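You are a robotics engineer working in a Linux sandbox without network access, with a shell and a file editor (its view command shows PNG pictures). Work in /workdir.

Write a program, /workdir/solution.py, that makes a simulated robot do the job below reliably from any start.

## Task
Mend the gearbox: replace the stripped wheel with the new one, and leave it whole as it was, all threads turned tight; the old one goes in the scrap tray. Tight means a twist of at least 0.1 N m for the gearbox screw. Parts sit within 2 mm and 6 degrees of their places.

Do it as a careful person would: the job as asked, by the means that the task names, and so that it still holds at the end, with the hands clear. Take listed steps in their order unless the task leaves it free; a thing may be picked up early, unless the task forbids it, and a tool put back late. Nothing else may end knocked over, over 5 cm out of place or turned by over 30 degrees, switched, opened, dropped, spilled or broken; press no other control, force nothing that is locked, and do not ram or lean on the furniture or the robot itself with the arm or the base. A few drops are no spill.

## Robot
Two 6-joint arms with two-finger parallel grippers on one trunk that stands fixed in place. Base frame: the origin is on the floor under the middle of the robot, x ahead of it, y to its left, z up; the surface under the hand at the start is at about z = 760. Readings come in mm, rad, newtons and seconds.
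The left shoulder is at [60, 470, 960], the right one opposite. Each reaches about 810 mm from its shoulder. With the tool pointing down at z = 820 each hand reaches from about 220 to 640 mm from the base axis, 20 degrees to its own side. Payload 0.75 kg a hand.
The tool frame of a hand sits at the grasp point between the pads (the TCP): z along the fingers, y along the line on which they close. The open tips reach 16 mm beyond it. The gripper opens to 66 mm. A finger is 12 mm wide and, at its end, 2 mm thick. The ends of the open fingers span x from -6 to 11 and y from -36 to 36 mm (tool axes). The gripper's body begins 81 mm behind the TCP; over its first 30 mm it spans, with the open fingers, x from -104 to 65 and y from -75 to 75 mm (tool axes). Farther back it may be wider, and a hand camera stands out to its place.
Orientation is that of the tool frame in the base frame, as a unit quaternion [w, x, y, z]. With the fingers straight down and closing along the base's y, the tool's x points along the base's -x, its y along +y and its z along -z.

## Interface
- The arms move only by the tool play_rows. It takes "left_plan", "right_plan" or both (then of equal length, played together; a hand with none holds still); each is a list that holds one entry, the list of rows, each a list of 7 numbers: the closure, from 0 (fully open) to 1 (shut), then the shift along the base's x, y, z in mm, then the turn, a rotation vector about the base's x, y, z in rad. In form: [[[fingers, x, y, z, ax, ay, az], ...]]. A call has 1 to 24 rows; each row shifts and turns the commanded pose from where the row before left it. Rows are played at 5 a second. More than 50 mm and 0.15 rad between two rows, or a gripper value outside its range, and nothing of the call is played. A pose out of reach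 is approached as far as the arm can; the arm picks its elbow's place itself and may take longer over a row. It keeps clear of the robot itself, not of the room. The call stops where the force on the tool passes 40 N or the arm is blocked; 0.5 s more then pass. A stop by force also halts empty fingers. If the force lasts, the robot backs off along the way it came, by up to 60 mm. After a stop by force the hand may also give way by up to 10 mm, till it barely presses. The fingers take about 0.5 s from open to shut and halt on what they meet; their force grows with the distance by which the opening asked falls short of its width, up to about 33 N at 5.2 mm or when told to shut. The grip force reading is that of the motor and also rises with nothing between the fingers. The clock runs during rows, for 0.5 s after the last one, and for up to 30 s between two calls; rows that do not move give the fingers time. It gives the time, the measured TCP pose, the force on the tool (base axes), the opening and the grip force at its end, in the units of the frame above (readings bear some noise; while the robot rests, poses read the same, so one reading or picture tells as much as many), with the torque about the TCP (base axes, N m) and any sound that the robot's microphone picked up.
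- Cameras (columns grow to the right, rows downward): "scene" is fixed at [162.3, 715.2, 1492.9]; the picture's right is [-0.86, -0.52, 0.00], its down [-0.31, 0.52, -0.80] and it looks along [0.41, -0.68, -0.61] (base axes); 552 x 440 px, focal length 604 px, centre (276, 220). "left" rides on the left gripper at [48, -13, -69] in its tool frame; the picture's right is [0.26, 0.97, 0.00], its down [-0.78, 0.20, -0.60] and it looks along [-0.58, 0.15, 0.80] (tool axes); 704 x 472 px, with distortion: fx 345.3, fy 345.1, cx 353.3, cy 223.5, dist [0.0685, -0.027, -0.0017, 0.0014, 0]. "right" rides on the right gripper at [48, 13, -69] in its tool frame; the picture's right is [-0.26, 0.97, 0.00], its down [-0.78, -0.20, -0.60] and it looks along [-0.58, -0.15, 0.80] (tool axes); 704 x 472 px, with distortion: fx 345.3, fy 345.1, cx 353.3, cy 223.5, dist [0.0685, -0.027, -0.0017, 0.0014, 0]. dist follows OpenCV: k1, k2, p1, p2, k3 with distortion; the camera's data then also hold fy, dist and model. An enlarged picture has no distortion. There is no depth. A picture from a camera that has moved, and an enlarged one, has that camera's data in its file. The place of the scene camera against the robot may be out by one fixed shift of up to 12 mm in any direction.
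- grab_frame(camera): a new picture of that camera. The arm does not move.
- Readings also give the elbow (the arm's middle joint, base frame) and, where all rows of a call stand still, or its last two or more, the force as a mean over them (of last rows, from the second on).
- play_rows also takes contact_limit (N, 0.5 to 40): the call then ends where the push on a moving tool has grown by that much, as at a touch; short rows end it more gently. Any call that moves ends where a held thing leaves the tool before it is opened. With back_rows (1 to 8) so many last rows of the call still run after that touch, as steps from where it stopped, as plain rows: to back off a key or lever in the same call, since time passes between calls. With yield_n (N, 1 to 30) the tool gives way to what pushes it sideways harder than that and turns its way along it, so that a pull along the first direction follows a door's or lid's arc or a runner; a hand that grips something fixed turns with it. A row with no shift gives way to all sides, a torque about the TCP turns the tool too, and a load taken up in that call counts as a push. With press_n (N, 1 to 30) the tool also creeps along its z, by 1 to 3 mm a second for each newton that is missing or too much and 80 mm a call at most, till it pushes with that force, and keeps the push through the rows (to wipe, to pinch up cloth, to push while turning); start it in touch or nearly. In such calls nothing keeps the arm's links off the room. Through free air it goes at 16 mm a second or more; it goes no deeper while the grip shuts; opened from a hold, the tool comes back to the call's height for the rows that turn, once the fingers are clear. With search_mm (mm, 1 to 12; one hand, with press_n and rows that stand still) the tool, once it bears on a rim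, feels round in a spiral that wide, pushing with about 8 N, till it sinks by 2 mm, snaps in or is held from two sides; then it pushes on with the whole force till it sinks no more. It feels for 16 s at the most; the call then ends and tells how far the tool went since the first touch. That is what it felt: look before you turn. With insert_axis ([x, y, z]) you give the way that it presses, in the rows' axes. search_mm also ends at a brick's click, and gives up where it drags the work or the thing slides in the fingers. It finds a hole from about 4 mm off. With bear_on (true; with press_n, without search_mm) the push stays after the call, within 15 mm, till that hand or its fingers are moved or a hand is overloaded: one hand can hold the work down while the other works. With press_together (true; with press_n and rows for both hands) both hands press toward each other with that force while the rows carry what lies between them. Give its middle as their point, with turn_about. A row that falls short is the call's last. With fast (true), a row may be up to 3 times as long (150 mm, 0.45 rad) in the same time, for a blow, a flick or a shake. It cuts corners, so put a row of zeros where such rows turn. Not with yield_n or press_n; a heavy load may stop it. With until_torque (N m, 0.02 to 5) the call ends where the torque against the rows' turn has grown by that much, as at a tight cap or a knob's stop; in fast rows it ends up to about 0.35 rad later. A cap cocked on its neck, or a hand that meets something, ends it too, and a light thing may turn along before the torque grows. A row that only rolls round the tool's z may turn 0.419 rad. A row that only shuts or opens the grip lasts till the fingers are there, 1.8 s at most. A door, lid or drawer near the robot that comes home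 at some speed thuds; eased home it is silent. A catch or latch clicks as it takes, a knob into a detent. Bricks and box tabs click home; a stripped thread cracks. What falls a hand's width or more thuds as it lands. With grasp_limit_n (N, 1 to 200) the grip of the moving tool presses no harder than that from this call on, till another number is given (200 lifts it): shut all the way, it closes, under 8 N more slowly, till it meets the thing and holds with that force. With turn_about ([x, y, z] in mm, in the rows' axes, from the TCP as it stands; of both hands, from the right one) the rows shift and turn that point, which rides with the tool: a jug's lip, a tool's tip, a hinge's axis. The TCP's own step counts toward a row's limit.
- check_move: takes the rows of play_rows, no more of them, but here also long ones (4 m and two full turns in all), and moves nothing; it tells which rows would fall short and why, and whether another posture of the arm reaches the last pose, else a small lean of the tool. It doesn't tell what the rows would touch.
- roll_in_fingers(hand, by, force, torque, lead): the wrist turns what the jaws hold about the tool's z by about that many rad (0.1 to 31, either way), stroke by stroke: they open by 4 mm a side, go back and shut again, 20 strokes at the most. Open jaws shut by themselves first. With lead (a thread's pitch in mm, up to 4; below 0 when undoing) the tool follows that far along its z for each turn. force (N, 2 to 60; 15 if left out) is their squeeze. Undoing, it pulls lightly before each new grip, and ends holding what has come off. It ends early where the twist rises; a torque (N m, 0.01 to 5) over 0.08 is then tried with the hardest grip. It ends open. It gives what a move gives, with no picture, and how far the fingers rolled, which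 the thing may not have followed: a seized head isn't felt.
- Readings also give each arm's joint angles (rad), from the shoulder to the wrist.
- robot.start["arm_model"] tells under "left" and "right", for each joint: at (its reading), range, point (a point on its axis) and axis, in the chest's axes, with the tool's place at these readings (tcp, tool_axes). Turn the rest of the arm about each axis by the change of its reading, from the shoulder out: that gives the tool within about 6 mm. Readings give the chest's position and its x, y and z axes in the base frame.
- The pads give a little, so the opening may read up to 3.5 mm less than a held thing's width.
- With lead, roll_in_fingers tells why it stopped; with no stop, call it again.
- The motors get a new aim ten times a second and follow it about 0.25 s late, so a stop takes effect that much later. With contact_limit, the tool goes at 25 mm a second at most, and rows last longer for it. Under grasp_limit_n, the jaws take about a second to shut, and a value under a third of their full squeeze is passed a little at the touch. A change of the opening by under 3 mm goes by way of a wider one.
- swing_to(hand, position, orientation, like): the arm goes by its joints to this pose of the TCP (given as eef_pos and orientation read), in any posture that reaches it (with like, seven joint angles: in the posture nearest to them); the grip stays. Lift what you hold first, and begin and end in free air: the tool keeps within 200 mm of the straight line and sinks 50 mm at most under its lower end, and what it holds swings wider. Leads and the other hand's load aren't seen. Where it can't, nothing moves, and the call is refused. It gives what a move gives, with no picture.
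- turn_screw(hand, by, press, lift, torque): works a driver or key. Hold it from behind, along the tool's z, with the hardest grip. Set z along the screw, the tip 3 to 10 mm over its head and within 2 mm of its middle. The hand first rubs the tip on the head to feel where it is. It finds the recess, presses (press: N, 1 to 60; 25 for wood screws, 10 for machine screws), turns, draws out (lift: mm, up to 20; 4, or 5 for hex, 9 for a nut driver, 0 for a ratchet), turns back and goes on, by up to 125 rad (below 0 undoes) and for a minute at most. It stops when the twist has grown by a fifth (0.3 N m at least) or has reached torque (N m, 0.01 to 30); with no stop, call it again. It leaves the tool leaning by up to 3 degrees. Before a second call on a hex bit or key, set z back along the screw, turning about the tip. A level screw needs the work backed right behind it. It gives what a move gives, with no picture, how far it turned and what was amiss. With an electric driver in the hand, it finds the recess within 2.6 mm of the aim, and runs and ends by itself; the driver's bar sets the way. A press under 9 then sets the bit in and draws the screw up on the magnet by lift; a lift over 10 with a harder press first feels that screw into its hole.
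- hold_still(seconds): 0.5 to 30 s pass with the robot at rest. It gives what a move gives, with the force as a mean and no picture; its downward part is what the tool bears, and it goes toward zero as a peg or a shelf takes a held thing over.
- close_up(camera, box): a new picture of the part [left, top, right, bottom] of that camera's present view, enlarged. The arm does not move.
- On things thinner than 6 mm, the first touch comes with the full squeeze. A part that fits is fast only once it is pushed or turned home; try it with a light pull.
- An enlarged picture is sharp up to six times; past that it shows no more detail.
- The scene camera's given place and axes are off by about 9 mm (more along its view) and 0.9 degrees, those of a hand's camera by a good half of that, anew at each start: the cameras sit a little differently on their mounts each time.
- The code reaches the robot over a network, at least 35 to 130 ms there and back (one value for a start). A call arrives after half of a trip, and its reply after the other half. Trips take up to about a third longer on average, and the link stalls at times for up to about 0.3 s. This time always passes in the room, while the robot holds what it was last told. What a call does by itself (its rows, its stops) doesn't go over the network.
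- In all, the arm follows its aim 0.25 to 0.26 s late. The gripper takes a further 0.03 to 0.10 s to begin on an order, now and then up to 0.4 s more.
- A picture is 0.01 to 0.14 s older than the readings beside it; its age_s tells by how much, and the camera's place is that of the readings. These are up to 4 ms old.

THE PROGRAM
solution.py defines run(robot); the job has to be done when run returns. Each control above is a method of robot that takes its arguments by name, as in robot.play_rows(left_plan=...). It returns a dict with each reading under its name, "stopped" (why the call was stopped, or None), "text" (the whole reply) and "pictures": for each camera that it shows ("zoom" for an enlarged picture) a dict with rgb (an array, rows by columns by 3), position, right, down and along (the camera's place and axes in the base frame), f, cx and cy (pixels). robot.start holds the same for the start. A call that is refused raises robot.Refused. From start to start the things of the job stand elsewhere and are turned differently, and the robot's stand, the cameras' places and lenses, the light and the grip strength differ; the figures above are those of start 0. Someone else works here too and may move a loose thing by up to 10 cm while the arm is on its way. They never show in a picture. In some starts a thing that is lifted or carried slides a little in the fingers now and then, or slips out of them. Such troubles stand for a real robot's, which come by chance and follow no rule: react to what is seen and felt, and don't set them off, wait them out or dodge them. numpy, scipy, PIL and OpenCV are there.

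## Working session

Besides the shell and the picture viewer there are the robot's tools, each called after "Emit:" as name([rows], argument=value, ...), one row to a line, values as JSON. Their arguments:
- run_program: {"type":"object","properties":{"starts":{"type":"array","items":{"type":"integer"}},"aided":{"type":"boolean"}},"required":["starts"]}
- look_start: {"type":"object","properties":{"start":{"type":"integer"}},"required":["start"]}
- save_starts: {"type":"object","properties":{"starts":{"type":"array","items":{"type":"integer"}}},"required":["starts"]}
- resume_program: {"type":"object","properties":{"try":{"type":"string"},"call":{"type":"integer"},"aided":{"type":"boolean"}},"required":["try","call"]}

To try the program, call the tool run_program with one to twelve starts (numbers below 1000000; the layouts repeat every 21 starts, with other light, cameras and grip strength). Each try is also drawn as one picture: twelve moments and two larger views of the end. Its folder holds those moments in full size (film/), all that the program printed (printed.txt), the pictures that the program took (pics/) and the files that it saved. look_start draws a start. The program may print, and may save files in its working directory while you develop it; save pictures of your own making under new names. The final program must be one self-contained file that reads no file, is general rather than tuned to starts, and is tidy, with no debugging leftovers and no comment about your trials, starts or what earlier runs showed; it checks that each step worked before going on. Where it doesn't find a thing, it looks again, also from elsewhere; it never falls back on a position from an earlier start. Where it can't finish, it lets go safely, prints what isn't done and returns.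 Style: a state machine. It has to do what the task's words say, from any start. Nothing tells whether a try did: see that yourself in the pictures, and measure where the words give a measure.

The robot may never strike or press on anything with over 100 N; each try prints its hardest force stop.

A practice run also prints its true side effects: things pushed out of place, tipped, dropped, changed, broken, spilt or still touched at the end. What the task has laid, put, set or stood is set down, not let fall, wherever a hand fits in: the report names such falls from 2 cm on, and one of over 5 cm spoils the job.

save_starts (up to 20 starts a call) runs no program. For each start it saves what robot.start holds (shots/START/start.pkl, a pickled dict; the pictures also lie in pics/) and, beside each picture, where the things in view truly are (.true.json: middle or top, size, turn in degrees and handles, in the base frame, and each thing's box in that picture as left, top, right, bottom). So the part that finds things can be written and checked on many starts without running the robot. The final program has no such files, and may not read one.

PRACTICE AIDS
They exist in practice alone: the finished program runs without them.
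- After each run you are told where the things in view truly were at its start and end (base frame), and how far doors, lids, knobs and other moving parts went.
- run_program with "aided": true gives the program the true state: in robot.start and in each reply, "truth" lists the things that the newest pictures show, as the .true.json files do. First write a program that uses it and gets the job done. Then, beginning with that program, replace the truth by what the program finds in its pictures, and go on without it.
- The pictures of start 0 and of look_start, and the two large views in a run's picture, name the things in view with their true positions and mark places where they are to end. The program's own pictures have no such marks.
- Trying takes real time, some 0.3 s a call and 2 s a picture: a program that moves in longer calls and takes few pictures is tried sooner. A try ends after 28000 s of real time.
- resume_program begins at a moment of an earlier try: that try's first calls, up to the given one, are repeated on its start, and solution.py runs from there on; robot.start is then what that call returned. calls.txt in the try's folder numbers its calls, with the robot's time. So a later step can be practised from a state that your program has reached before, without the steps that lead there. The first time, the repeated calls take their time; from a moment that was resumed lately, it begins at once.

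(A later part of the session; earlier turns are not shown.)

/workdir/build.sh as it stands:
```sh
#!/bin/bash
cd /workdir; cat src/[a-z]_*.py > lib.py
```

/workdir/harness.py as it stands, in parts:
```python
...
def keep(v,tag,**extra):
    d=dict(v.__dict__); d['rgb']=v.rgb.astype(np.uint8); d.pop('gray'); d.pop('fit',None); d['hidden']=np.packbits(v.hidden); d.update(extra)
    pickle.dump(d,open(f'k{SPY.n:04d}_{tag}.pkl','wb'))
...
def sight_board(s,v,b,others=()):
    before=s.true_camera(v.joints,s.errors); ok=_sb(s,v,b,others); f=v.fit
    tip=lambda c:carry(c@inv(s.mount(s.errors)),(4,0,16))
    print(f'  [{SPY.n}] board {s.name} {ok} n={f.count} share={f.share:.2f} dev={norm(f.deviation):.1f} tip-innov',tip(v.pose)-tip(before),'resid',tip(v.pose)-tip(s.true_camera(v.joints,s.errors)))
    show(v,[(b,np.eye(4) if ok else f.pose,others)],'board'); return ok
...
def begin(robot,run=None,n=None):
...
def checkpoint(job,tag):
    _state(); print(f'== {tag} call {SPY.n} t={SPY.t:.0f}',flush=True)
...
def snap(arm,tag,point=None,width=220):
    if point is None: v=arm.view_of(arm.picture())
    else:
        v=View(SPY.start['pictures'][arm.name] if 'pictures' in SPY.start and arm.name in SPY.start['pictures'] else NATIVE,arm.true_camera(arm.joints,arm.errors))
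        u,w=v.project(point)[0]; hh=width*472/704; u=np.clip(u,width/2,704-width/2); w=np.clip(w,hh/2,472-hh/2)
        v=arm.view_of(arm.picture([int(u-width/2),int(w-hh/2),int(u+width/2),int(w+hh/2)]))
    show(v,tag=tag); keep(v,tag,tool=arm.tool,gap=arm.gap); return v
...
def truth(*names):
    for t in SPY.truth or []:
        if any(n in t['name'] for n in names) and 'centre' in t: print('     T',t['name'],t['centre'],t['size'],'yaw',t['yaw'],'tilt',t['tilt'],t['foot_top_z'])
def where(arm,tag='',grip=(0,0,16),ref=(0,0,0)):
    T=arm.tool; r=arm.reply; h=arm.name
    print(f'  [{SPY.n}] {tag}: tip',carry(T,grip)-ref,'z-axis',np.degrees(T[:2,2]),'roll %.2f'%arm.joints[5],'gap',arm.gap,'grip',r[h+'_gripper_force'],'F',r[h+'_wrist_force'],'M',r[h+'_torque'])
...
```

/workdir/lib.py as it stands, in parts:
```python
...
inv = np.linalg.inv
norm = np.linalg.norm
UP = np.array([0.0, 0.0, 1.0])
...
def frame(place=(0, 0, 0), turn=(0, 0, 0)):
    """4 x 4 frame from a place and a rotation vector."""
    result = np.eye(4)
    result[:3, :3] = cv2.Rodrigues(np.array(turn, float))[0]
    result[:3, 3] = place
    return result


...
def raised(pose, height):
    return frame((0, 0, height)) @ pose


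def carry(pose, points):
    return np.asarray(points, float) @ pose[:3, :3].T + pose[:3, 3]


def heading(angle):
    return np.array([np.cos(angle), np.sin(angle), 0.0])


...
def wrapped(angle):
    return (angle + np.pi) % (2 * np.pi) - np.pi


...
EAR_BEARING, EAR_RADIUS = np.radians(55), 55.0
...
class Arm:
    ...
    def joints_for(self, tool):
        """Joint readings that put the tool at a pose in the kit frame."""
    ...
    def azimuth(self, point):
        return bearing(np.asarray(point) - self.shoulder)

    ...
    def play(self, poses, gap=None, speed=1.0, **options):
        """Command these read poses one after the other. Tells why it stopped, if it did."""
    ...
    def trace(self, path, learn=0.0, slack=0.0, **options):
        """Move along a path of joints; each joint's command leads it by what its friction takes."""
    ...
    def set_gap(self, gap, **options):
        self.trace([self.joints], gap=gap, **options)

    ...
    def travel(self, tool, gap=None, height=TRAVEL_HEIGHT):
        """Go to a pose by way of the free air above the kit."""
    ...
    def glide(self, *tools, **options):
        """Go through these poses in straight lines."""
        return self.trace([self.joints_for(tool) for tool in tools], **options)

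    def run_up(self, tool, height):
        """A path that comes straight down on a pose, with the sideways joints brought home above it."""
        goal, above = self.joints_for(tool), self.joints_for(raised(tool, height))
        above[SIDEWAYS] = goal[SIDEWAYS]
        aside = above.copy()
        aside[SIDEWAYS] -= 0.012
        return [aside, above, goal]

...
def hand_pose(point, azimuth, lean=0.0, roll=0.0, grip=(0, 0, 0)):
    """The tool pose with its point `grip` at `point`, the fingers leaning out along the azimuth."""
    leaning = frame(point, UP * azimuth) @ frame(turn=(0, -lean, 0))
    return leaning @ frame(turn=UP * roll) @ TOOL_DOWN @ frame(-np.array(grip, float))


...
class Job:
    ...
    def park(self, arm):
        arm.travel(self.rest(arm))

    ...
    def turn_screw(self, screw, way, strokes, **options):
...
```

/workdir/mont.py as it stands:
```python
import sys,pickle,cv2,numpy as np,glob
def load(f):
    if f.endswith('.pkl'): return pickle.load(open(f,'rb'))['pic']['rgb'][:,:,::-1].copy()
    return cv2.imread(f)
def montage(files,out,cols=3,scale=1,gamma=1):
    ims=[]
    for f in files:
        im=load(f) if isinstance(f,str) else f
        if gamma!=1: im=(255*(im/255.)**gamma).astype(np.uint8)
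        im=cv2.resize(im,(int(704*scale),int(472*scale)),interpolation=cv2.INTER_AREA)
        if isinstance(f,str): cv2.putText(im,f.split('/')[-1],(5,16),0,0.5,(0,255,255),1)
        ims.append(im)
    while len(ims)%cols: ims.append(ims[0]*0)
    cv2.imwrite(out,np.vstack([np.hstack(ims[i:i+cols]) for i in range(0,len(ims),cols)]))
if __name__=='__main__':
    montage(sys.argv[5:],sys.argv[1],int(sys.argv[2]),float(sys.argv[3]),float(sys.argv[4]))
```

View /workdir/v/m.png

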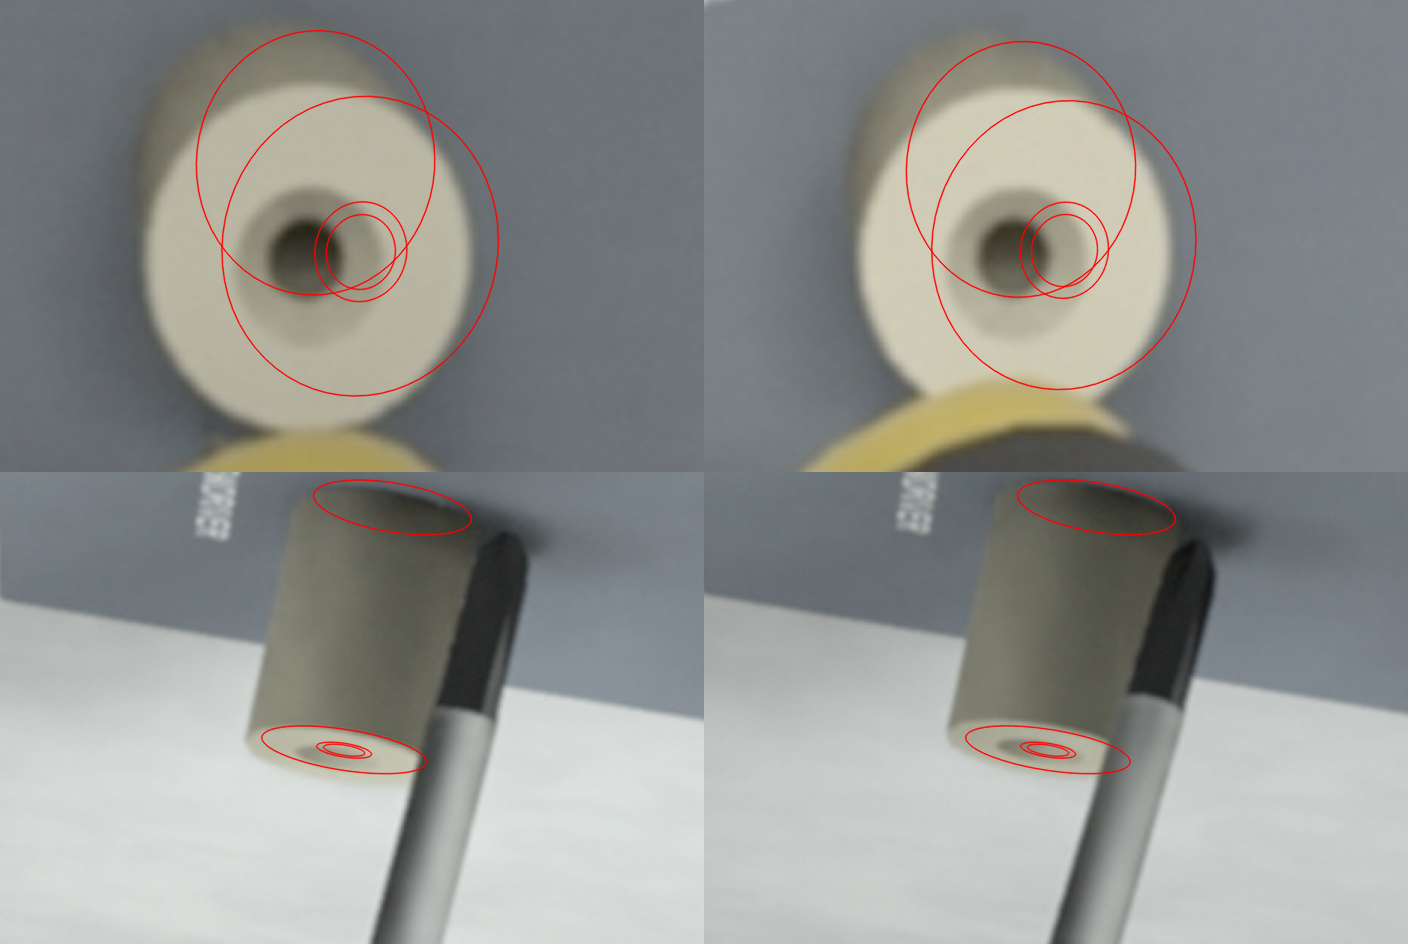

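```bash
cd /workdir; cat > solution.py <<'E'
import sys; sys.path.insert(0,'/workdir')
import harness
from harness import *
def yaw(a,S):
    snap(a,'a',S+UP*55,220); return [t['yaw'] for t in harness.SPY.truth if 'gearbox screw' in t['name'] and t['centre'][1]<-30]
def series(job,a,S,tip,steps,way=-1):
    T0=a.tool; A0=a.aim; q0=a.joints[5]
    c=carry(a.read,tip); ang=0; M=[]
    for d in steps:
        ang+=way*d
        a.play([A0@frame(tip*[1,1,0],-UP*ang)@frame(-tip*[1,1,0])])
        r=a.reply; h=a.name; M.append(r[h+'_torque'][2])
    print('  Mz',M,'F',r[h+'_wrist_force'],'tip',carry(a.tool,tip)-S,'roll %.2f'%a.joints[5],'yaw',yaw(a,S))
@guarded
def run(robot):
    job=begin(robot,'019_start0',34)
    a=job.arms['right']
    C=np.array([-30,-255,0.])
    def at(h): return hand_pose(C+UP*h,0,roll=0,grip=(2,0,0))
    a.travel(at(135),gap=50)
    a.trace(a.run_up(at(78),25),learn=0.5); where(a,ref=C)
    a.set_gap(0); where(a,ref=C); snap(a,'d'); truth('driver')
    tip=carry(inv(a.tool),C); print('tip',tip); job.tip=tip
    T=a.tool; a.glide(raised(T,25),raised(T,50),raised(T,70)); snap(a,'d')
    S=-55*heading(EAR_BEARING)
    on=lambda z:hand_pose(S+UP*z,a.azimuth(S),roll=2.0,grip=tip)
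    a.travel(on(75),height=165); shift=np.zeros(3)
    for k in range(4):
        a.trace([a.joints_for(on(70))]+a.run_up(frame(shift)@on(53),15),learn=0.5); miss=(S-carry(a.tool,tip))*[1,1,0]; print(carry(a.tool,tip)-S)
        if norm(miss)<0.8: break
        shift+=0.5*miss
    a.glide(frame(shift)@on(38),slack=0.004); print(carry(a.tool,tip)-S,a.reply['right_wrist_force'],yaw(a,S))
    checkpoint(job,'in')
    for k in range(14):
        series(job,a,S,tip,[0.04]*5)
        if a.reply['right_torque'][2]>0.45: break
E
./build.sh
```

```text
(no output)
```

Emit:
resume_program(try="019_start0", call=34, aided=true)

```text
start 0: the program ran to its end; ended at 129 s after 33 calls; force stops 0; side effects: gb driver is still touched; picture: runs/028_start0/film.png
truly, at the start (base frame, mm): wheel middle [479.0, 178.0, 786.0], turned 69.0 degrees; gearbox cover middle [405.0, -10.0, 824.0], turned -125.0 degrees; gearbox screw middle [437.0, 35.0, 812.0], turned -90.0 degrees; gearbox screw middle [374.0, -55.0, 812.0], turned -90.0 degrees; scrap top [500.0, -280.0, 776.0], turned -90.0 degrees; yellow stubby screwdriver middle [375.0, -261.0, 820.0], turned 96.0 degrees; spare wiper motor middle [423.0, -69.0, 802.0], turned -90.0 degrees; gearbox kit board middle [445.0, -30.0, 784.0], turned -90.0 degrees; scrap tray middle [500.0, -280.0, 785.0], turned -90.0 degrees; red motor switch middle [638.0, -260.0, 878.0], turned to 12.0 degrees (shut -12.0, open 12.0); black switch box middle [638.0, -260.0, 865.0], turned -90.0 degrees
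truly, at the end (base frame, mm): wheel middle [479.0, 178.0, 786.0], turned 69.0 degrees; gearbox cover middle [406.0, -10.0, 824.0], turned -126.0 degrees; gearbox screw middle [438.0, 35.0, 812.0], turned -91.0 degrees; gearbox screw middle [374.0, -55.0, 811.0], turned -118.0 degrees; yellow stubby screwdriver middle [370.0, -58.0, 864.0], turned -118.0 degrees; spare wiper motor middle [423.0, -69.0, 802.0], turned -91.0 degrees; gearbox kit board middle [445.0, -30.0, 784.0], turned -90.0 degrees; scrap tray middle [500.0, -280.0, 785.0], turned -90.0 degrees; red battery lead middle [693.0, -100.0, 880.0]; red motor switch middle [638.0, -260.0, 878.0], turned to 12.0 degrees (shut -12.0, open 12.0); black switch box middle [638.0, -260.0, 865.0], turned -90.0 degrees; red crocodile clip middle [759.0, -128.0, 963.0], turned -85.0 degrees; lead battery middle [793.0, -131.0, 908.0], turned -85.0 degrees; black battery lead middle [751.0, -277.0, 895.0]; red supply lead middle [650.0, -400.0, 861.0]
truly, parts that move: red motor switch turns from -12 (shut) to 12 (open) degrees: 12 at the start, 12 to 12 on the way, 12 at the end; yellow pointer turns from 0 (shut) to 140 (open) degrees: 97 at the start, 97 to 97 on the way, 97 at the end
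  [37] : tip [ 3.    1.71 62.62] z-axis [0.41 0.42] roll 0.60 gap 49.8 grip 0.1 F [2.2, 0.1, 2.8] M [-0.09, 0.04, 0.19]
  [38] : tip [ 3.09  1.84 62.  ] z-axis [0.41 0.43] roll 0.60 gap 30.0 grip 33.6 F [-0.3, -0.8, 0.1] M [0.04, -0.05, -0.02]
     T yellow stubby screwdriver [375.0, -261.0, 820.0] [95.0, 36.0, 33.0] yaw 97.0 tilt 84 [771.0, 869.0]
tip [ 3.54 -2.3  77.96]
[-0.3  -1.11 50.31]
[ 0.8  -0.15 52.5 ]
[-0.21  0.51 52.13]
[ 0.55  0.67 44.21] [3.3, 4.2, 13.6] [-90.0]
== in call 49 t=117
  Mz [0.14, 0.17, 0.22, 0.24, 0.24] F [-0.4, -1.6, 10.6] tip [ 0.82  0.96 44.11] roll -1.78 yaw [-96.0]
  Mz [0.28, 0.24, 0.33, 0.38, 0.39] F [-4.6, -7.1, 7.8] tip [ 0.85  0.93 44.16] roll -1.59 yaw [-107.0]
  Mz [0.37, 0.47, 0.49, 0.48, 0.54] F [-5.0, -7.3, 8.2] tip [ 0.95  1.15 44.14] roll -1.39 yaw [-118.0]
END calls 67 t 128.6
```

```bash
cd /workdir; python3 - <<'E'
s=open('solution.py').read()
s=s.replace("job=begin(robot,'019_start0',34)\n    a=job.arms['right']","job=begin(robot,'024_start0',199)\n    a=job.arms['right']; a.set_gap(13.5); a.glide(raised(a.tool,20))")
s=s.replace("for k in range(14):\n        series(job,a,S,tip,[0.04]*5)\n        if a.reply['right_torque'][2]>0.45: break","for k in range(30):\n        series(job,a,S,tip,[0.04]*3)\n        if a.reply['right_torque'][2]>1.1 or a.joints[5]>2.8: break")
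s=s.replace("S=-55*heading(EAR_BEARING)","S=-55*heading(EAR_BEARING)+[-0.7,-0.7,0]")
open('solution.py','w').write(s)
E
```

```text
(no output)
```

Emit:
resume_program(try="024_start0", call=199, aided=true)

```text
start 0: the program ran to its end; ended at 532 s after 40 calls; force stops 0; side effects: gb driver is still touched; picture: runs/029_start0/film.png
truly, at the start (base frame, mm): wheel middle [479.0, 178.0, 786.0], turned 69.0 degrees; gearbox cover middle [405.0, -10.0, 824.0], turned -125.0 degrees; gearbox screw middle [437.0, 35.0, 812.0], turned -90.0 degrees; gearbox screw middle [374.0, -55.0, 812.0], turned -90.0 degrees; scrap top [500.0, -280.0, 776.0], turned -90.0 degrees; yellow stubby screwdriver middle [375.0, -261.0, 820.0], turned 96.0 degrees; spare wiper motor middle [423.0, -69.0, 802.0], turned -90.0 degrees; gearbox kit board middle [445.0, -30.0, 784.0], turned -90.0 degrees; scrap tray middle [500.0, -280.0, 785.0], turned -90.0 degrees; red motor switch middle [638.0, -260.0, 878.0], turned to 12.0 degrees (shut -12.0, open 12.0); black switch box middle [638.0, -260.0, 865.0], turned -90.0 degrees
truly, at the end (base frame, mm): wheel middle [479.0, 179.0, 786.0], turned 69.0 degrees; gearbox cover middle [405.0, -10.0, 824.0], turned -125.0 degrees; gearbox screw middle [437.0, 34.0, 812.0], turned -90.0 degrees; gearbox screw middle [373.0, -55.0, 811.0], turned 148.0 degrees; yellow stubby screwdriver middle [371.0, -58.0, 864.0], turned -130.0 degrees; spare wiper motor middle [423.0, -70.0, 802.0], turned -90.0 degrees; gearbox kit board middle [445.0, -30.0, 784.0], turned -90.0 degrees; scrap tray middle [500.0, -280.0, 785.0], turned -90.0 degrees; red battery lead middle [693.0, -100.0, 880.0]; red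 motor switch middle [638.0, -260.0, 878.0], turned to 12.0 degrees (shut -12.0, open 12.0); black switch box middle [638.0, -260.0, 865.0], turned -90.0 degrees; red crocodile clip middle [759.0, -128.0, 963.0], turned -85.0 degrees; lead battery middle [793.0, -131.0, 908.0], turned -85.0 degrees; black battery lead middle [751.0, -277.0, 895.0]; red supply lead middle [650.0, -400.0, 861.0]
truly, parts that move: red motor switch turns from -12 (shut) to 12 (open) degrees: 12 at the start, 12 to 12 on the way, 12 at the end; yellow pointer turns from 0 (shut) to 140 (open) degrees: 97 at the start, 97 to 97 on the way, 97 at the end
  [204] : tip [ 2.5   0.3  64.88] z-axis [-0.17  0.11] roll 0.60 gap 50.7 grip 0.1 F [2.0, 0.1, 2.3] M [-0.03, 0.06, 0.07]
  [205] : tip [ 2.23 -0.01 64.28] z-axis [-0.26  0.05] roll 0.60 gap 30.3 grip 32.9 F [1.9, 1.3, 0.8] M [0.05, 0.03, -0.03]
     T yellow stubby screwdriver [374.0, -261.0, 820.0] [95.0, 36.0, 33.0] yaw 97.0 tilt 83 [771.0, 870.0]
tip [ 1.94 -0.05 80.29]
[-0.97 -0.3  50.41]
[-0.01 -0.51 52.51]
[ 0.18  0.26 43.92] [0.1, 2.6, 13.1] [-176.0]
== in call 215 t=518
  Mz [0.29, 0.64, 0.72] F [0.9, -0.2, 12.8] tip [ 0.4   0.49 43.89] roll -1.88 yaw [-180.0]
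  Mz [0.69, 0.73, 0.77] F [1.2, -0.2, 12.6] tip [ 0.48  0.52 43.76] roll -1.76 yaw [173.0]
  Mz [0.81, 0.85, 0.91] F [0.4, 0.1, 12.2] tip [ 0.62  0.64 43.72] roll -1.65 yaw [167.0]
  Mz [0.89, 0.93, 1.01] F [-2.9, -5.1, 8.1] tip [ 0.9   1.14 43.69] roll -1.53 yaw [161.0]
  Mz [0.98, 1.0, 1.03] F [-7.1, -10.0, 7.6] tip [ 0.76  1.01 43.63] roll -1.41 yaw [154.0]
  Mz [1.09, 1.1, 1.14] F [-3.0, -5.4, 8.1] tip [ 0.82  1.7  43.45] roll -1.29 yaw [148.0]
END calls 239 t 532.0
```

```bash
cd /workdir; cat runs/029_start0/printed.txt | cut -c1-200 | head -30
```

```text
  [204] : tip [ 2.5   0.3  64.88] z-axis [-0.17  0.11] roll 0.60 gap 50.7 grip 0.1 F [2.0, 0.1, 2.3] M [-0.03, 0.06, 0.07]
  [205] : tip [ 2.23 -0.01 64.28] z-axis [-0.26  0.05] roll 0.60 gap 30.3 grip 32.9 F [1.9, 1.3, 0.8] M [0.05, 0.03, -0.03]
     T yellow stubby screwdriver [374.0, -261.0, 820.0] [95.0, 36.0, 33.0] yaw 97.0 tilt 83 [771.0, 870.0]
tip [ 1.94 -0.05 80.29]
[-0.97 -0.3  50.41]
[-0.01 -0.51 52.51]
[ 0.18  0.26 43.92] [0.1, 2.6, 13.1] [-176.0]
== in call 215 t=518
  Mz [0.29, 0.64, 0.72] F [0.9, -0.2, 12.8] tip [ 0.4   0.49 43.89] roll -1.88 yaw [-180.0]
  Mz [0.69, 0.73, 0.77] F [1.2, -0.2, 12.6] tip [ 0.48  0.52 43.76] roll -1.76 yaw [173.0]
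  Mz [0.81, 0.85, 0.91] F [0.4, 0.1, 12.2] tip [ 0.62  0.64 43.72] roll -1.65 yaw [167.0]
  Mz [0.89, 0.93, 1.01] F [-2.9, -5.1, 8.1] tip [ 0.9   1.14 43.69] roll -1.53 yaw [161.0]
  Mz [0.98, 1.0, 1.03] F [-7.1, -10.0, 7.6] tip [ 0.76  1.01 43.63] roll -1.41 yaw [154.0]
  Mz [1.09, 1.1, 1.14] F [-3.0, -5.4, 8.1] tip [ 0.82  1.7  43.45] roll -1.29 yaw [148.0]
END calls 239 t 532.0
```

```bash
cd /workdir; cat > solution.py <<'E'
import sys; sys.path.insert(0,'/workdir')
import harness
from harness import *
@guarded
def run(robot):
    job=begin(robot,'/workdir/runs/013_start0/ck0100_turned.pkl')
    a=job.arms['right']; a.set_gap(13.5); a.glide(raised(a.tool,18)); job.park(a)
    for x in job.arms.values(): x.in_step=True
    S=55*heading(EAR_BEARING)+[-0.7,0,0]
    for k,(a,dz) in enumerate(job.turn_screw(S,1,8)):
        where(a,'stroke %d dz %.2f'%(k,dz),ref=S)
    a.glide(raised(a.tool,20)); snap(a,'s',S+UP*45,150); truth('gearbox screw')
    checkpoint(job,'undone')
    K=np.array([-0.7,0,0]); az=a.azimuth(K)
    at=lambda z:hand_pose(K+UP*z,az,roll=wrapped(EAR_BEARING-az+np.pi),grip=(3,0,16))
    a.travel(at(90),gap=40); snap(a,'k')
    a.trace(a.run_up(at(55),25),learn=0.5); where(a); a.set_gap(0); where(a); snap(a,'k')
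    T=a.tool; a.glide(raised(T,10)); where(a); snap(a,'k'); truth('gearbox screw','cover')
    a.glide(raised(T,45)); where(a); snap(a,'k'); truth('gearbox screw','cover')
    checkpoint(job,'lifted')
    P=frame((-10,146,0))@T
    a.glide(raised(P,45),raised(P,-20)); where(a); snap(a,'k')
    a.glide(raised(P,-36)); where(a); snap(a,'k'); a.set_gap(40); a.glide(raised(P,10)); snap(a,'k'); truth('gearbox screw','cover')
    checkpoint(job,'cover off')
    for roll in (0,1.6,-1.6,2.9):
        T=hand_pose(UP*95,az,roll=roll)@frame((25,0,0))
        a.travel(T,gap=66); v=snap(a,'in'); a.sight_board(v,job.board); keep(v,'in'); snap(a,'inz',UP*30,300)
    for t in harness.SPY.truth: print(t)
E
./build.sh
```

```text
(no output)
```

Emit:
resume_program(try="013_start0", call=100, aided=true)

```text
start 0: the program ran to its end; ended at 442 s after 87 calls; force stops 0; side effects: none; picture: runs/030_start0/film.png
truly, at the start (base frame, mm): wheel middle [479.0, 178.0, 786.0], turned 69.0 degrees; gearbox cover middle [405.0, -10.0, 824.0], turned -125.0 degrees; gearbox screw middle [437.0, 35.0, 812.0], turned -90.0 degrees; gearbox screw middle [374.0, -55.0, 812.0], turned -90.0 degrees; scrap top [500.0, -280.0, 776.0], turned -90.0 degrees; yellow stubby screwdriver middle [375.0, -261.0, 820.0], turned 96.0 degrees; spare wiper motor middle [423.0, -69.0, 802.0], turned -90.0 degrees; gearbox kit board middle [445.0, -30.0, 784.0], turned -90.0 degrees; scrap tray middle [500.0, -280.0, 785.0], turned -90.0 degrees; red motor switch middle [638.0, -260.0, 878.0], turned to 12.0 degrees (shut -12.0, open 12.0); black switch box middle [638.0, -260.0, 865.0], turned -90.0 degrees
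truly, at the end (base frame, mm): wheel middle [479.0, 178.0, 786.0], turned 69.0 degrees; gearbox cover middle [404.0, -11.0, 824.0], turned -124.0 degrees; gearbox screw middle [435.0, 34.0, 818.0], turned 165.0 degrees; gearbox screw middle [373.0, -56.0, 818.0], turned -154.0 degrees; scrap top [500.0, -280.0, 776.0], turned -90.0 degrees; spare wiper motor middle [422.0, -70.0, 802.0], turned -89.0 degrees; gearbox kit board middle [445.0, -30.0, 784.0], turned -90.0 degrees; yellow stubby screwdriver middle [375.0, -261.0, 820.0], turned 96.0 degrees; scrap tray middle [500.0, -280.0, 785.0], turned -90.0 degrees; red battery lead middle [693.0, -100.0, 880.0]; black switch box middle [638.0, -260.0, 865.0], turned -90.0 degrees; red motor switch middle [638.0, -260.0, 878.0], turned to 12.0 degrees (shut -12.0, open 12.0); red crocodile clip middle [759.0, -128.0, 963.0], turned -85.0 degrees; red supply lead middle [650.0, -400.0, 861.0]; lead battery middle [793.0, -131.0, 908.0], turned -85.0 degrees; gearbox leaflet middle [724.0, 256.0, 893.0], turned -91.0 degrees
truly, parts that move: red motor switch turns from -12 (shut) to 12 (open) degrees: 12 at the start, 12 to 12 on the way, 12 at the end; yellow pointer turns from 0 (shut) to 140 (open) degrees: 97 at the start, 97 to 97 on the way, 97 at the end
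esid [-0.18 -0.09  0.05]
{'name': 'wheel', 'centre': [479.0, 178.0, 786.0], 'size': [73.0, 73.0, 28.0], 'yaw': 69.0, 'tilt': 0, 'foot_top_z': [772.0, 800.0]}
{'name': 'gearbox cover', 'centre': [404.0, -11.0, 824.0], 'size': [127.0, 90.0, 35.0], 'yaw': -124.0, 'tilt': 0, 'foot_top_z': [806.0, 841.0]}
{'name': 'gearbox screw', 'centre': [435.0, 34.0, 818.0], 'size': [11.0, 11.0, 15.0], 'yaw': 165.0, 'tilt': 0, 'foot_top_z': [810.0, 825.0]}
{'name': 'gearbox screw', 'centre': [373.0, -56.0, 818.0], 'size': [11.0, 11.0, 15.0], 'yaw': -154.0, 'tilt': 0, 'foot_top_z': [810.0, 825.0]}
{'name': 'scrap', 'top': [500.0, -280.0, 776.0], 'size': [104.0, 99.0], 'yaw': -90.0}
{'name': 'spare wiper motor', 'centre': [422.0, -70.0, 802.0], 'size': [229.0, 128.0, 61.0], 'yaw': -89.0, 'tilt': 0, 'foot_top_z': [771.0, 833.0]}
{'name': 'gearbox kit board', 'centre': [445.0, -30.0, 784.0], 'size': [640.0, 260.0, 48.0], 'yaw': -90.0, 'tilt': 0, 'foot_top_z': [760.0, 808.0]}
{'name': 'yellow stubby screwdriver', 'centre': [375.0, -261.0, 820.0], 'size': [95.0, 36.0, 33.0], 'yaw': 96.0, 'tilt': 83, 'foot_top_z': [771.0, 869.0], 'handles': [[375.0, -265.0, 846.0]]}
{'name': 'scrap tray', 'centre': [500.0, -280.0, 785.0], 'size': [110.0, 105.0, 26.0], 'yaw': -90.0, 'tilt': 0, 'foot_top_z': [772.0, 798.0]}
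{'name': 'red battery lead', 'centre': [693.0, -100.0, 880.0], 'corners': [[759.0, -102.0, 963.0], [740.0, -48.0, 880.0], [636.0, -148.0, 857.0], [638.0, -221.0, 863.0]], 'top_z': 963.0}
{'name': 'black switch box', 'centre': [638.0, -260.0, 865.0], 'size': [70.0, 32.0, 20.0], 'yaw': -90.0, 'tilt': 0, 'foot_top_z': [855.0, 875.0]}
{'name': 'red motor switch', 'centre': [638.0, -260.0, 878.0], 'handles': [[638.0, -261.0, 881.0]], 'moves': 'turns', 'axis': [1.0, 0.0, 0.0], 'pivot': [638.0, -260.0, 876.0], 'now': 12.0, 'shut_open': [-12.0, 12.0]}
{'name': 'red crocodile clip', 'centre': [759.0, -128.0, 963.0], 'size': [44.0, 12.0, 10.0], 'yaw': -85.0, 'tilt': 0, 'foot_top_z': [958.0, 968.0]}
{'name': 'red supply lead', 'centre': [650.0, -400.0, 861.0], 'corners': [[701.0, -471.0, 873.0], [638.0, -299.0, 863.0], [638.0, -299.0, 863.0], [665.0, -463.0, 865.0]], 'top_z': 874.0}
{'name': 'lead battery', 'centre': [793.0, -131.0, 908.0], 'size': [68.0, 91.0, 107.0], 'yaw': -85.0, 'tilt': 0, 'foot_top_z': [855.0, 962.0]}
{'name': 'gearbox leaflet', 'centre': [724.0, 256.0, 893.0], 'size': [420.0, 193.0, 265.0], 'yaw': -91.0, 'tilt': 0, 'foot_top_z': [760.0, 1025.0]}
END calls 187 t 441.4
```

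```bash
cd /workdir; cat runs/030_start0/printed.txt | cut -c1-200 | head -50;  python3 mont.py v/m.png 3 0.85 0.8 runs/030_start0/v0*_[sk].jpg; python3 mont.py v/m2.png 2 1.2 0.8 runs/030_start0/v0*_inz.jpg
```

```text
span (np.float64(-2.9), np.float64(2.4)) 0.0
  [108] board left False n=22 share=0.92 dev=0.7 tip-innov [0. 0. 0.] resid [0. 0. 0.]
   land [-0.34  0.36  0.72] [-0.47 -0.14 -0.72] [0. 0. 0.] [7.2, -6.4, 11.4]
  [113] stroke 0 dz 0.69: tip [ 0.25  1.76 44.12] z-axis [-0.06 -0.26] roll 2.35 gap 9.6 grip 33.3 F [6.7, -7.4, 2.4] M [0.03, -0.15, -0.04]
   land [ 0.   -0.41  0.8 ] [ 0.25  0.31 -0.8 ] [-0.16 -0.05  0.  ] [4.5, -4.5, 10.3]
  [119] stroke 1 dz 0.89: tip [ 0.29  1.78 44.38] z-axis [-0.36 -0.07] roll 2.35 gap 9.7 grip 33.1 F [5.5, -6.5, 3.1] M [-0.07, -0.09, -0.07]
   land [-0.37  0.67  1.13] [-0.66 -0.33 -1.13] [-0.08  0.06  0.  ] [0.4, 1.6, 9.4]
  [124] stroke 2 dz 0.68: tip [ 0.35  1.74 44.3 ] z-axis [-0.16 -0.07] roll 2.35 gap 9.7 grip 32.6 F [9.6, -11.1, 6.7] M [0.2, 0.06, -0.08]
   land [-0.41 -0.12  0.91] [-0.22  0.35 -0.9 ] [-0.31 -0.06  0.  ] [-5.0, 7.8, 6.2]
  [129] stroke 3 dz 1.03: tip [ 0.24  2.09 44.57] z-axis [-0.12  0.07] roll 2.37 gap 9.6 grip 33.1 F [-1.9, 2.0, 2.8] M [-0.08, -0.15, -0.11]
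   land [-0.58  0.53  1.04] [-0.75 -0.1  -1.04] [-0.39  0.07  0.  ] [3.1, -2.6, 8.5]
  [134] stroke 4 dz 0.71: tip [ 0.16  1.99 44.41] z-axis [-0.22  0.05] roll 2.36 gap 9.5 grip 32.9 F [-3.5, 3.4, 1.4] M [-0.13, -0.08, -0.1]
   land [ 0.22 -0.9   0.75] [ 0.69  0.65 -0.75] [-0.65  0.03  0.  ] [7.2, -6.5, 10.7]
  [139] stroke 5 dz 0.82: tip [ 0.34  2.47 44.39] z-axis [-0.28  0.08] roll 2.36 gap 9.4 grip 33.1 F [9.8, -10.8, 5.9] M [0.1, 0.11, -0.1]
   land [-0.49 -0.42  0.99] [-0.13  0.66 -0.99] [-0.41  0.26  0.  ] [4.5, -3.7, 9.1]
  [144] stroke 6 dz 0.95: tip [ 0.49  1.96 44.57] z-axis [-0.07  0.  ] roll 2.37 gap 9.5 grip 33.3 F [-5.1, 7.9, -0.9] M [-0.06, -0.19, -0.13]
   land [-0.94 -0.94  0.93] [-0.18  1.27 -0.92] [-0.45  0.49  0.  ] [5.3, -5.9, 10.2]
  [149] stroke 7 dz 0.02: tip [ 0.2   1.62 43.71] z-axis [-0.3   0.26] roll 2.37 gap 9.4 grip 33.3 F [7.4, -7.7, 4.4] M [-0.1, -0.07, -0.07]
     T gearbox screw [435.0, 34.0, 818.0] [11.0, 11.0, 15.0] yaw 165.0 tilt 0 [810.0, 825.0]
     T gearbox screw [373.0, -56.0, 818.0] [11.0, 11.0, 15.0] yaw -154.0 tilt 0 [810.0, 825.0]
== undone call 152 t=395
  [157] : tip [-2.15 -2.63 79.47] z-axis [-0.02  0.7 ] roll -1.27 gap 39.4 grip 0.0 F [5.5, -8.0, -2.2] M [0.1, 0.05, 0.04]
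  [158] : tip [-2.09 -1.64 97.6 ] z-axis [0.49 0.28] roll -1.28 gap 0.1 grip 26.1 F [-2.9, 4.7, 1.0] M [-0.03, -0.12, 0.14]
  [160] : tip [ -5.94   3.71 109.56] z-axis [-0.16  1.15] roll -1.28 gap 0.1 grip 25.9 F [0.7, 0.6, -1.9] M [-0.07, -0.07, 0.13]
     T gearbox cover [404.0, -11.0, 824.0] [127.0, 90.0, 35.0] yaw -124.0 tilt 0 [806.0, 841.0]
     T gearbox screw [435.0, 34.0, 818.0] [11.0, 11.0, 15.0] yaw 165.0 tilt 0 [810.0, 825.0]
     T gearbox screw [373.0, -56.0, 818.0] [11.0, 11.0, 15.0] yaw -154.0 tilt 0 [810.0, 825.0]
  [162] : tip [ -9.05   9.26 139.68] z-axis [0.26 0.95] roll -1.28 gap 0.1 grip 25.7 F [2.3, -2.5, -3.2] M [-0.12, -0.03, -0.02]
     T gearbox cover [404.0, -11.0, 824.0] [127.0, 90.0, 35.0] yaw -124.0 tilt 0 [806.0, 841.0]
     T gearbox screw [435.0, 34.0, 818.0] [11.0, 11.0, 15.0] yaw 165.0 tilt 0 [810.0, 825.0]
     T gearbox screw [373.0, -56.0, 818.0] [11.0, 11.0, 15.0] yaw -154.0 tilt 0 [810.0, 825.0]
== lifted call 163 t=408
  [164] : tip [-16.4  147.97  94.01] z-axis [ 1.31 -0.27] roll -1.43 gap 0.1 grip 25.7 F [1.6, -1.3, 3.4] M [0.02, 0.1, 0.03]
  [166] : tip [-13.9  144.49  81.63] z-axis [ 1.73 -0.89] roll -1.43 gap 0.1 grip 25.9 F [-0.2, -1.0, 2.7] M [0.12, 0.0, 0.06]
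     T gearbox cover [404.0, -11.0, 824.0] [127.0, 90.0, 35.0] yaw -124.0 tilt 0 [806.0, 841.0]
     T gearbox screw [435.0, 34.0, 818.0] [11.0, 11.0, 15.0] yaw 165.0 tilt 0 [810.0, 825.0]
     T gearbox screw [373.0, -56.0, 818.0] [11.0, 11.0, 15.0] yaw -154.0 tilt 0 [810.0, 825.0]
== cover off call 170 t=414
  [172] board left True n=128 share=1.00 dev=0.6 tip-innov [-0.24  0.22 -0.27] resid [-0.06  0.09 -0.13]
  [176] board left True n=122 share=0.99 dev=0.8 tip-innov [-0.27  0.15  0.31] resid [-0.1   0.06  0.25]
  [181] board left True n=146 share=0.97 dev=1.2 tip-innov [-0.47  0.16  0.26] resid [-0.3   0.05  0.26]
  [186] board left True n=67 share=1.00 dev=0.6 tip-innov [-0.25 -0.1   0.07] resid [-0.18 -0.09  0.05]
{'name': 'wheel', 'centre': [479.0, 178.0, 786.0], 'size': [73.0, 73.0, 28.0], 'yaw': 69.0, 'tilt': 0, 'foot_top_z': [772.0, 800.0]}
{'name': 'gearbox cover', 'centre': [404.0, -11.0, 824.0], 'size': [127.0, 90.0, 35.0], 'yaw': -124.0, 'tilt': 0, 'foot_top_z': [806.0, 841.0]}
{'name': 'gearbox screw', 'centre': [435.0, 34.0, 818.0], 'size': [11.0, 11.0, 15.0], 'yaw': 165.0, 'tilt': 0, 'foot_top_z': [810.0, 825.0]}
{'name': 'gearbox screw', 'centre': [373.0, -56.0, 818.0], 'size': [11.0, 11.0, 15.0], 'yaw': -154.0, 'tilt': 0, 'foot_top_z': [810.0, 825.0]}
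{'name': 'scrap', 'top': [500.0, -280.0, 776.0], 'size': [104.0, 99.0], 'yaw': -90.0}
{'name': 'spare wiper motor', 'centre': [422.0, -70.0, 802.0], 'size': [229.0, 128.0, 61.0], 'yaw': -89.0, 'tilt': 0, 'foot_top_z': [771.0, 833.0]}
{'name': 'gearbox kit board', 'centre': [445.0, -30.0, 784.0], 'size': [640.0, 260.0, 48.0], 'yaw': -90.0, 'tilt': 0, 'foot_top_z': [760.0, 808.0]}
{'name': 'yellow stubby screwdriver', 'centre': [375.0, -261.0, 820.0], 'size': [95.0, 36.0, 33.0], 'yaw': 96.0, 'tilt': 83, 'foot_top_z': [771.0, 869.0], 'handles': [[375.0, -265.0, 846.0]]}
```

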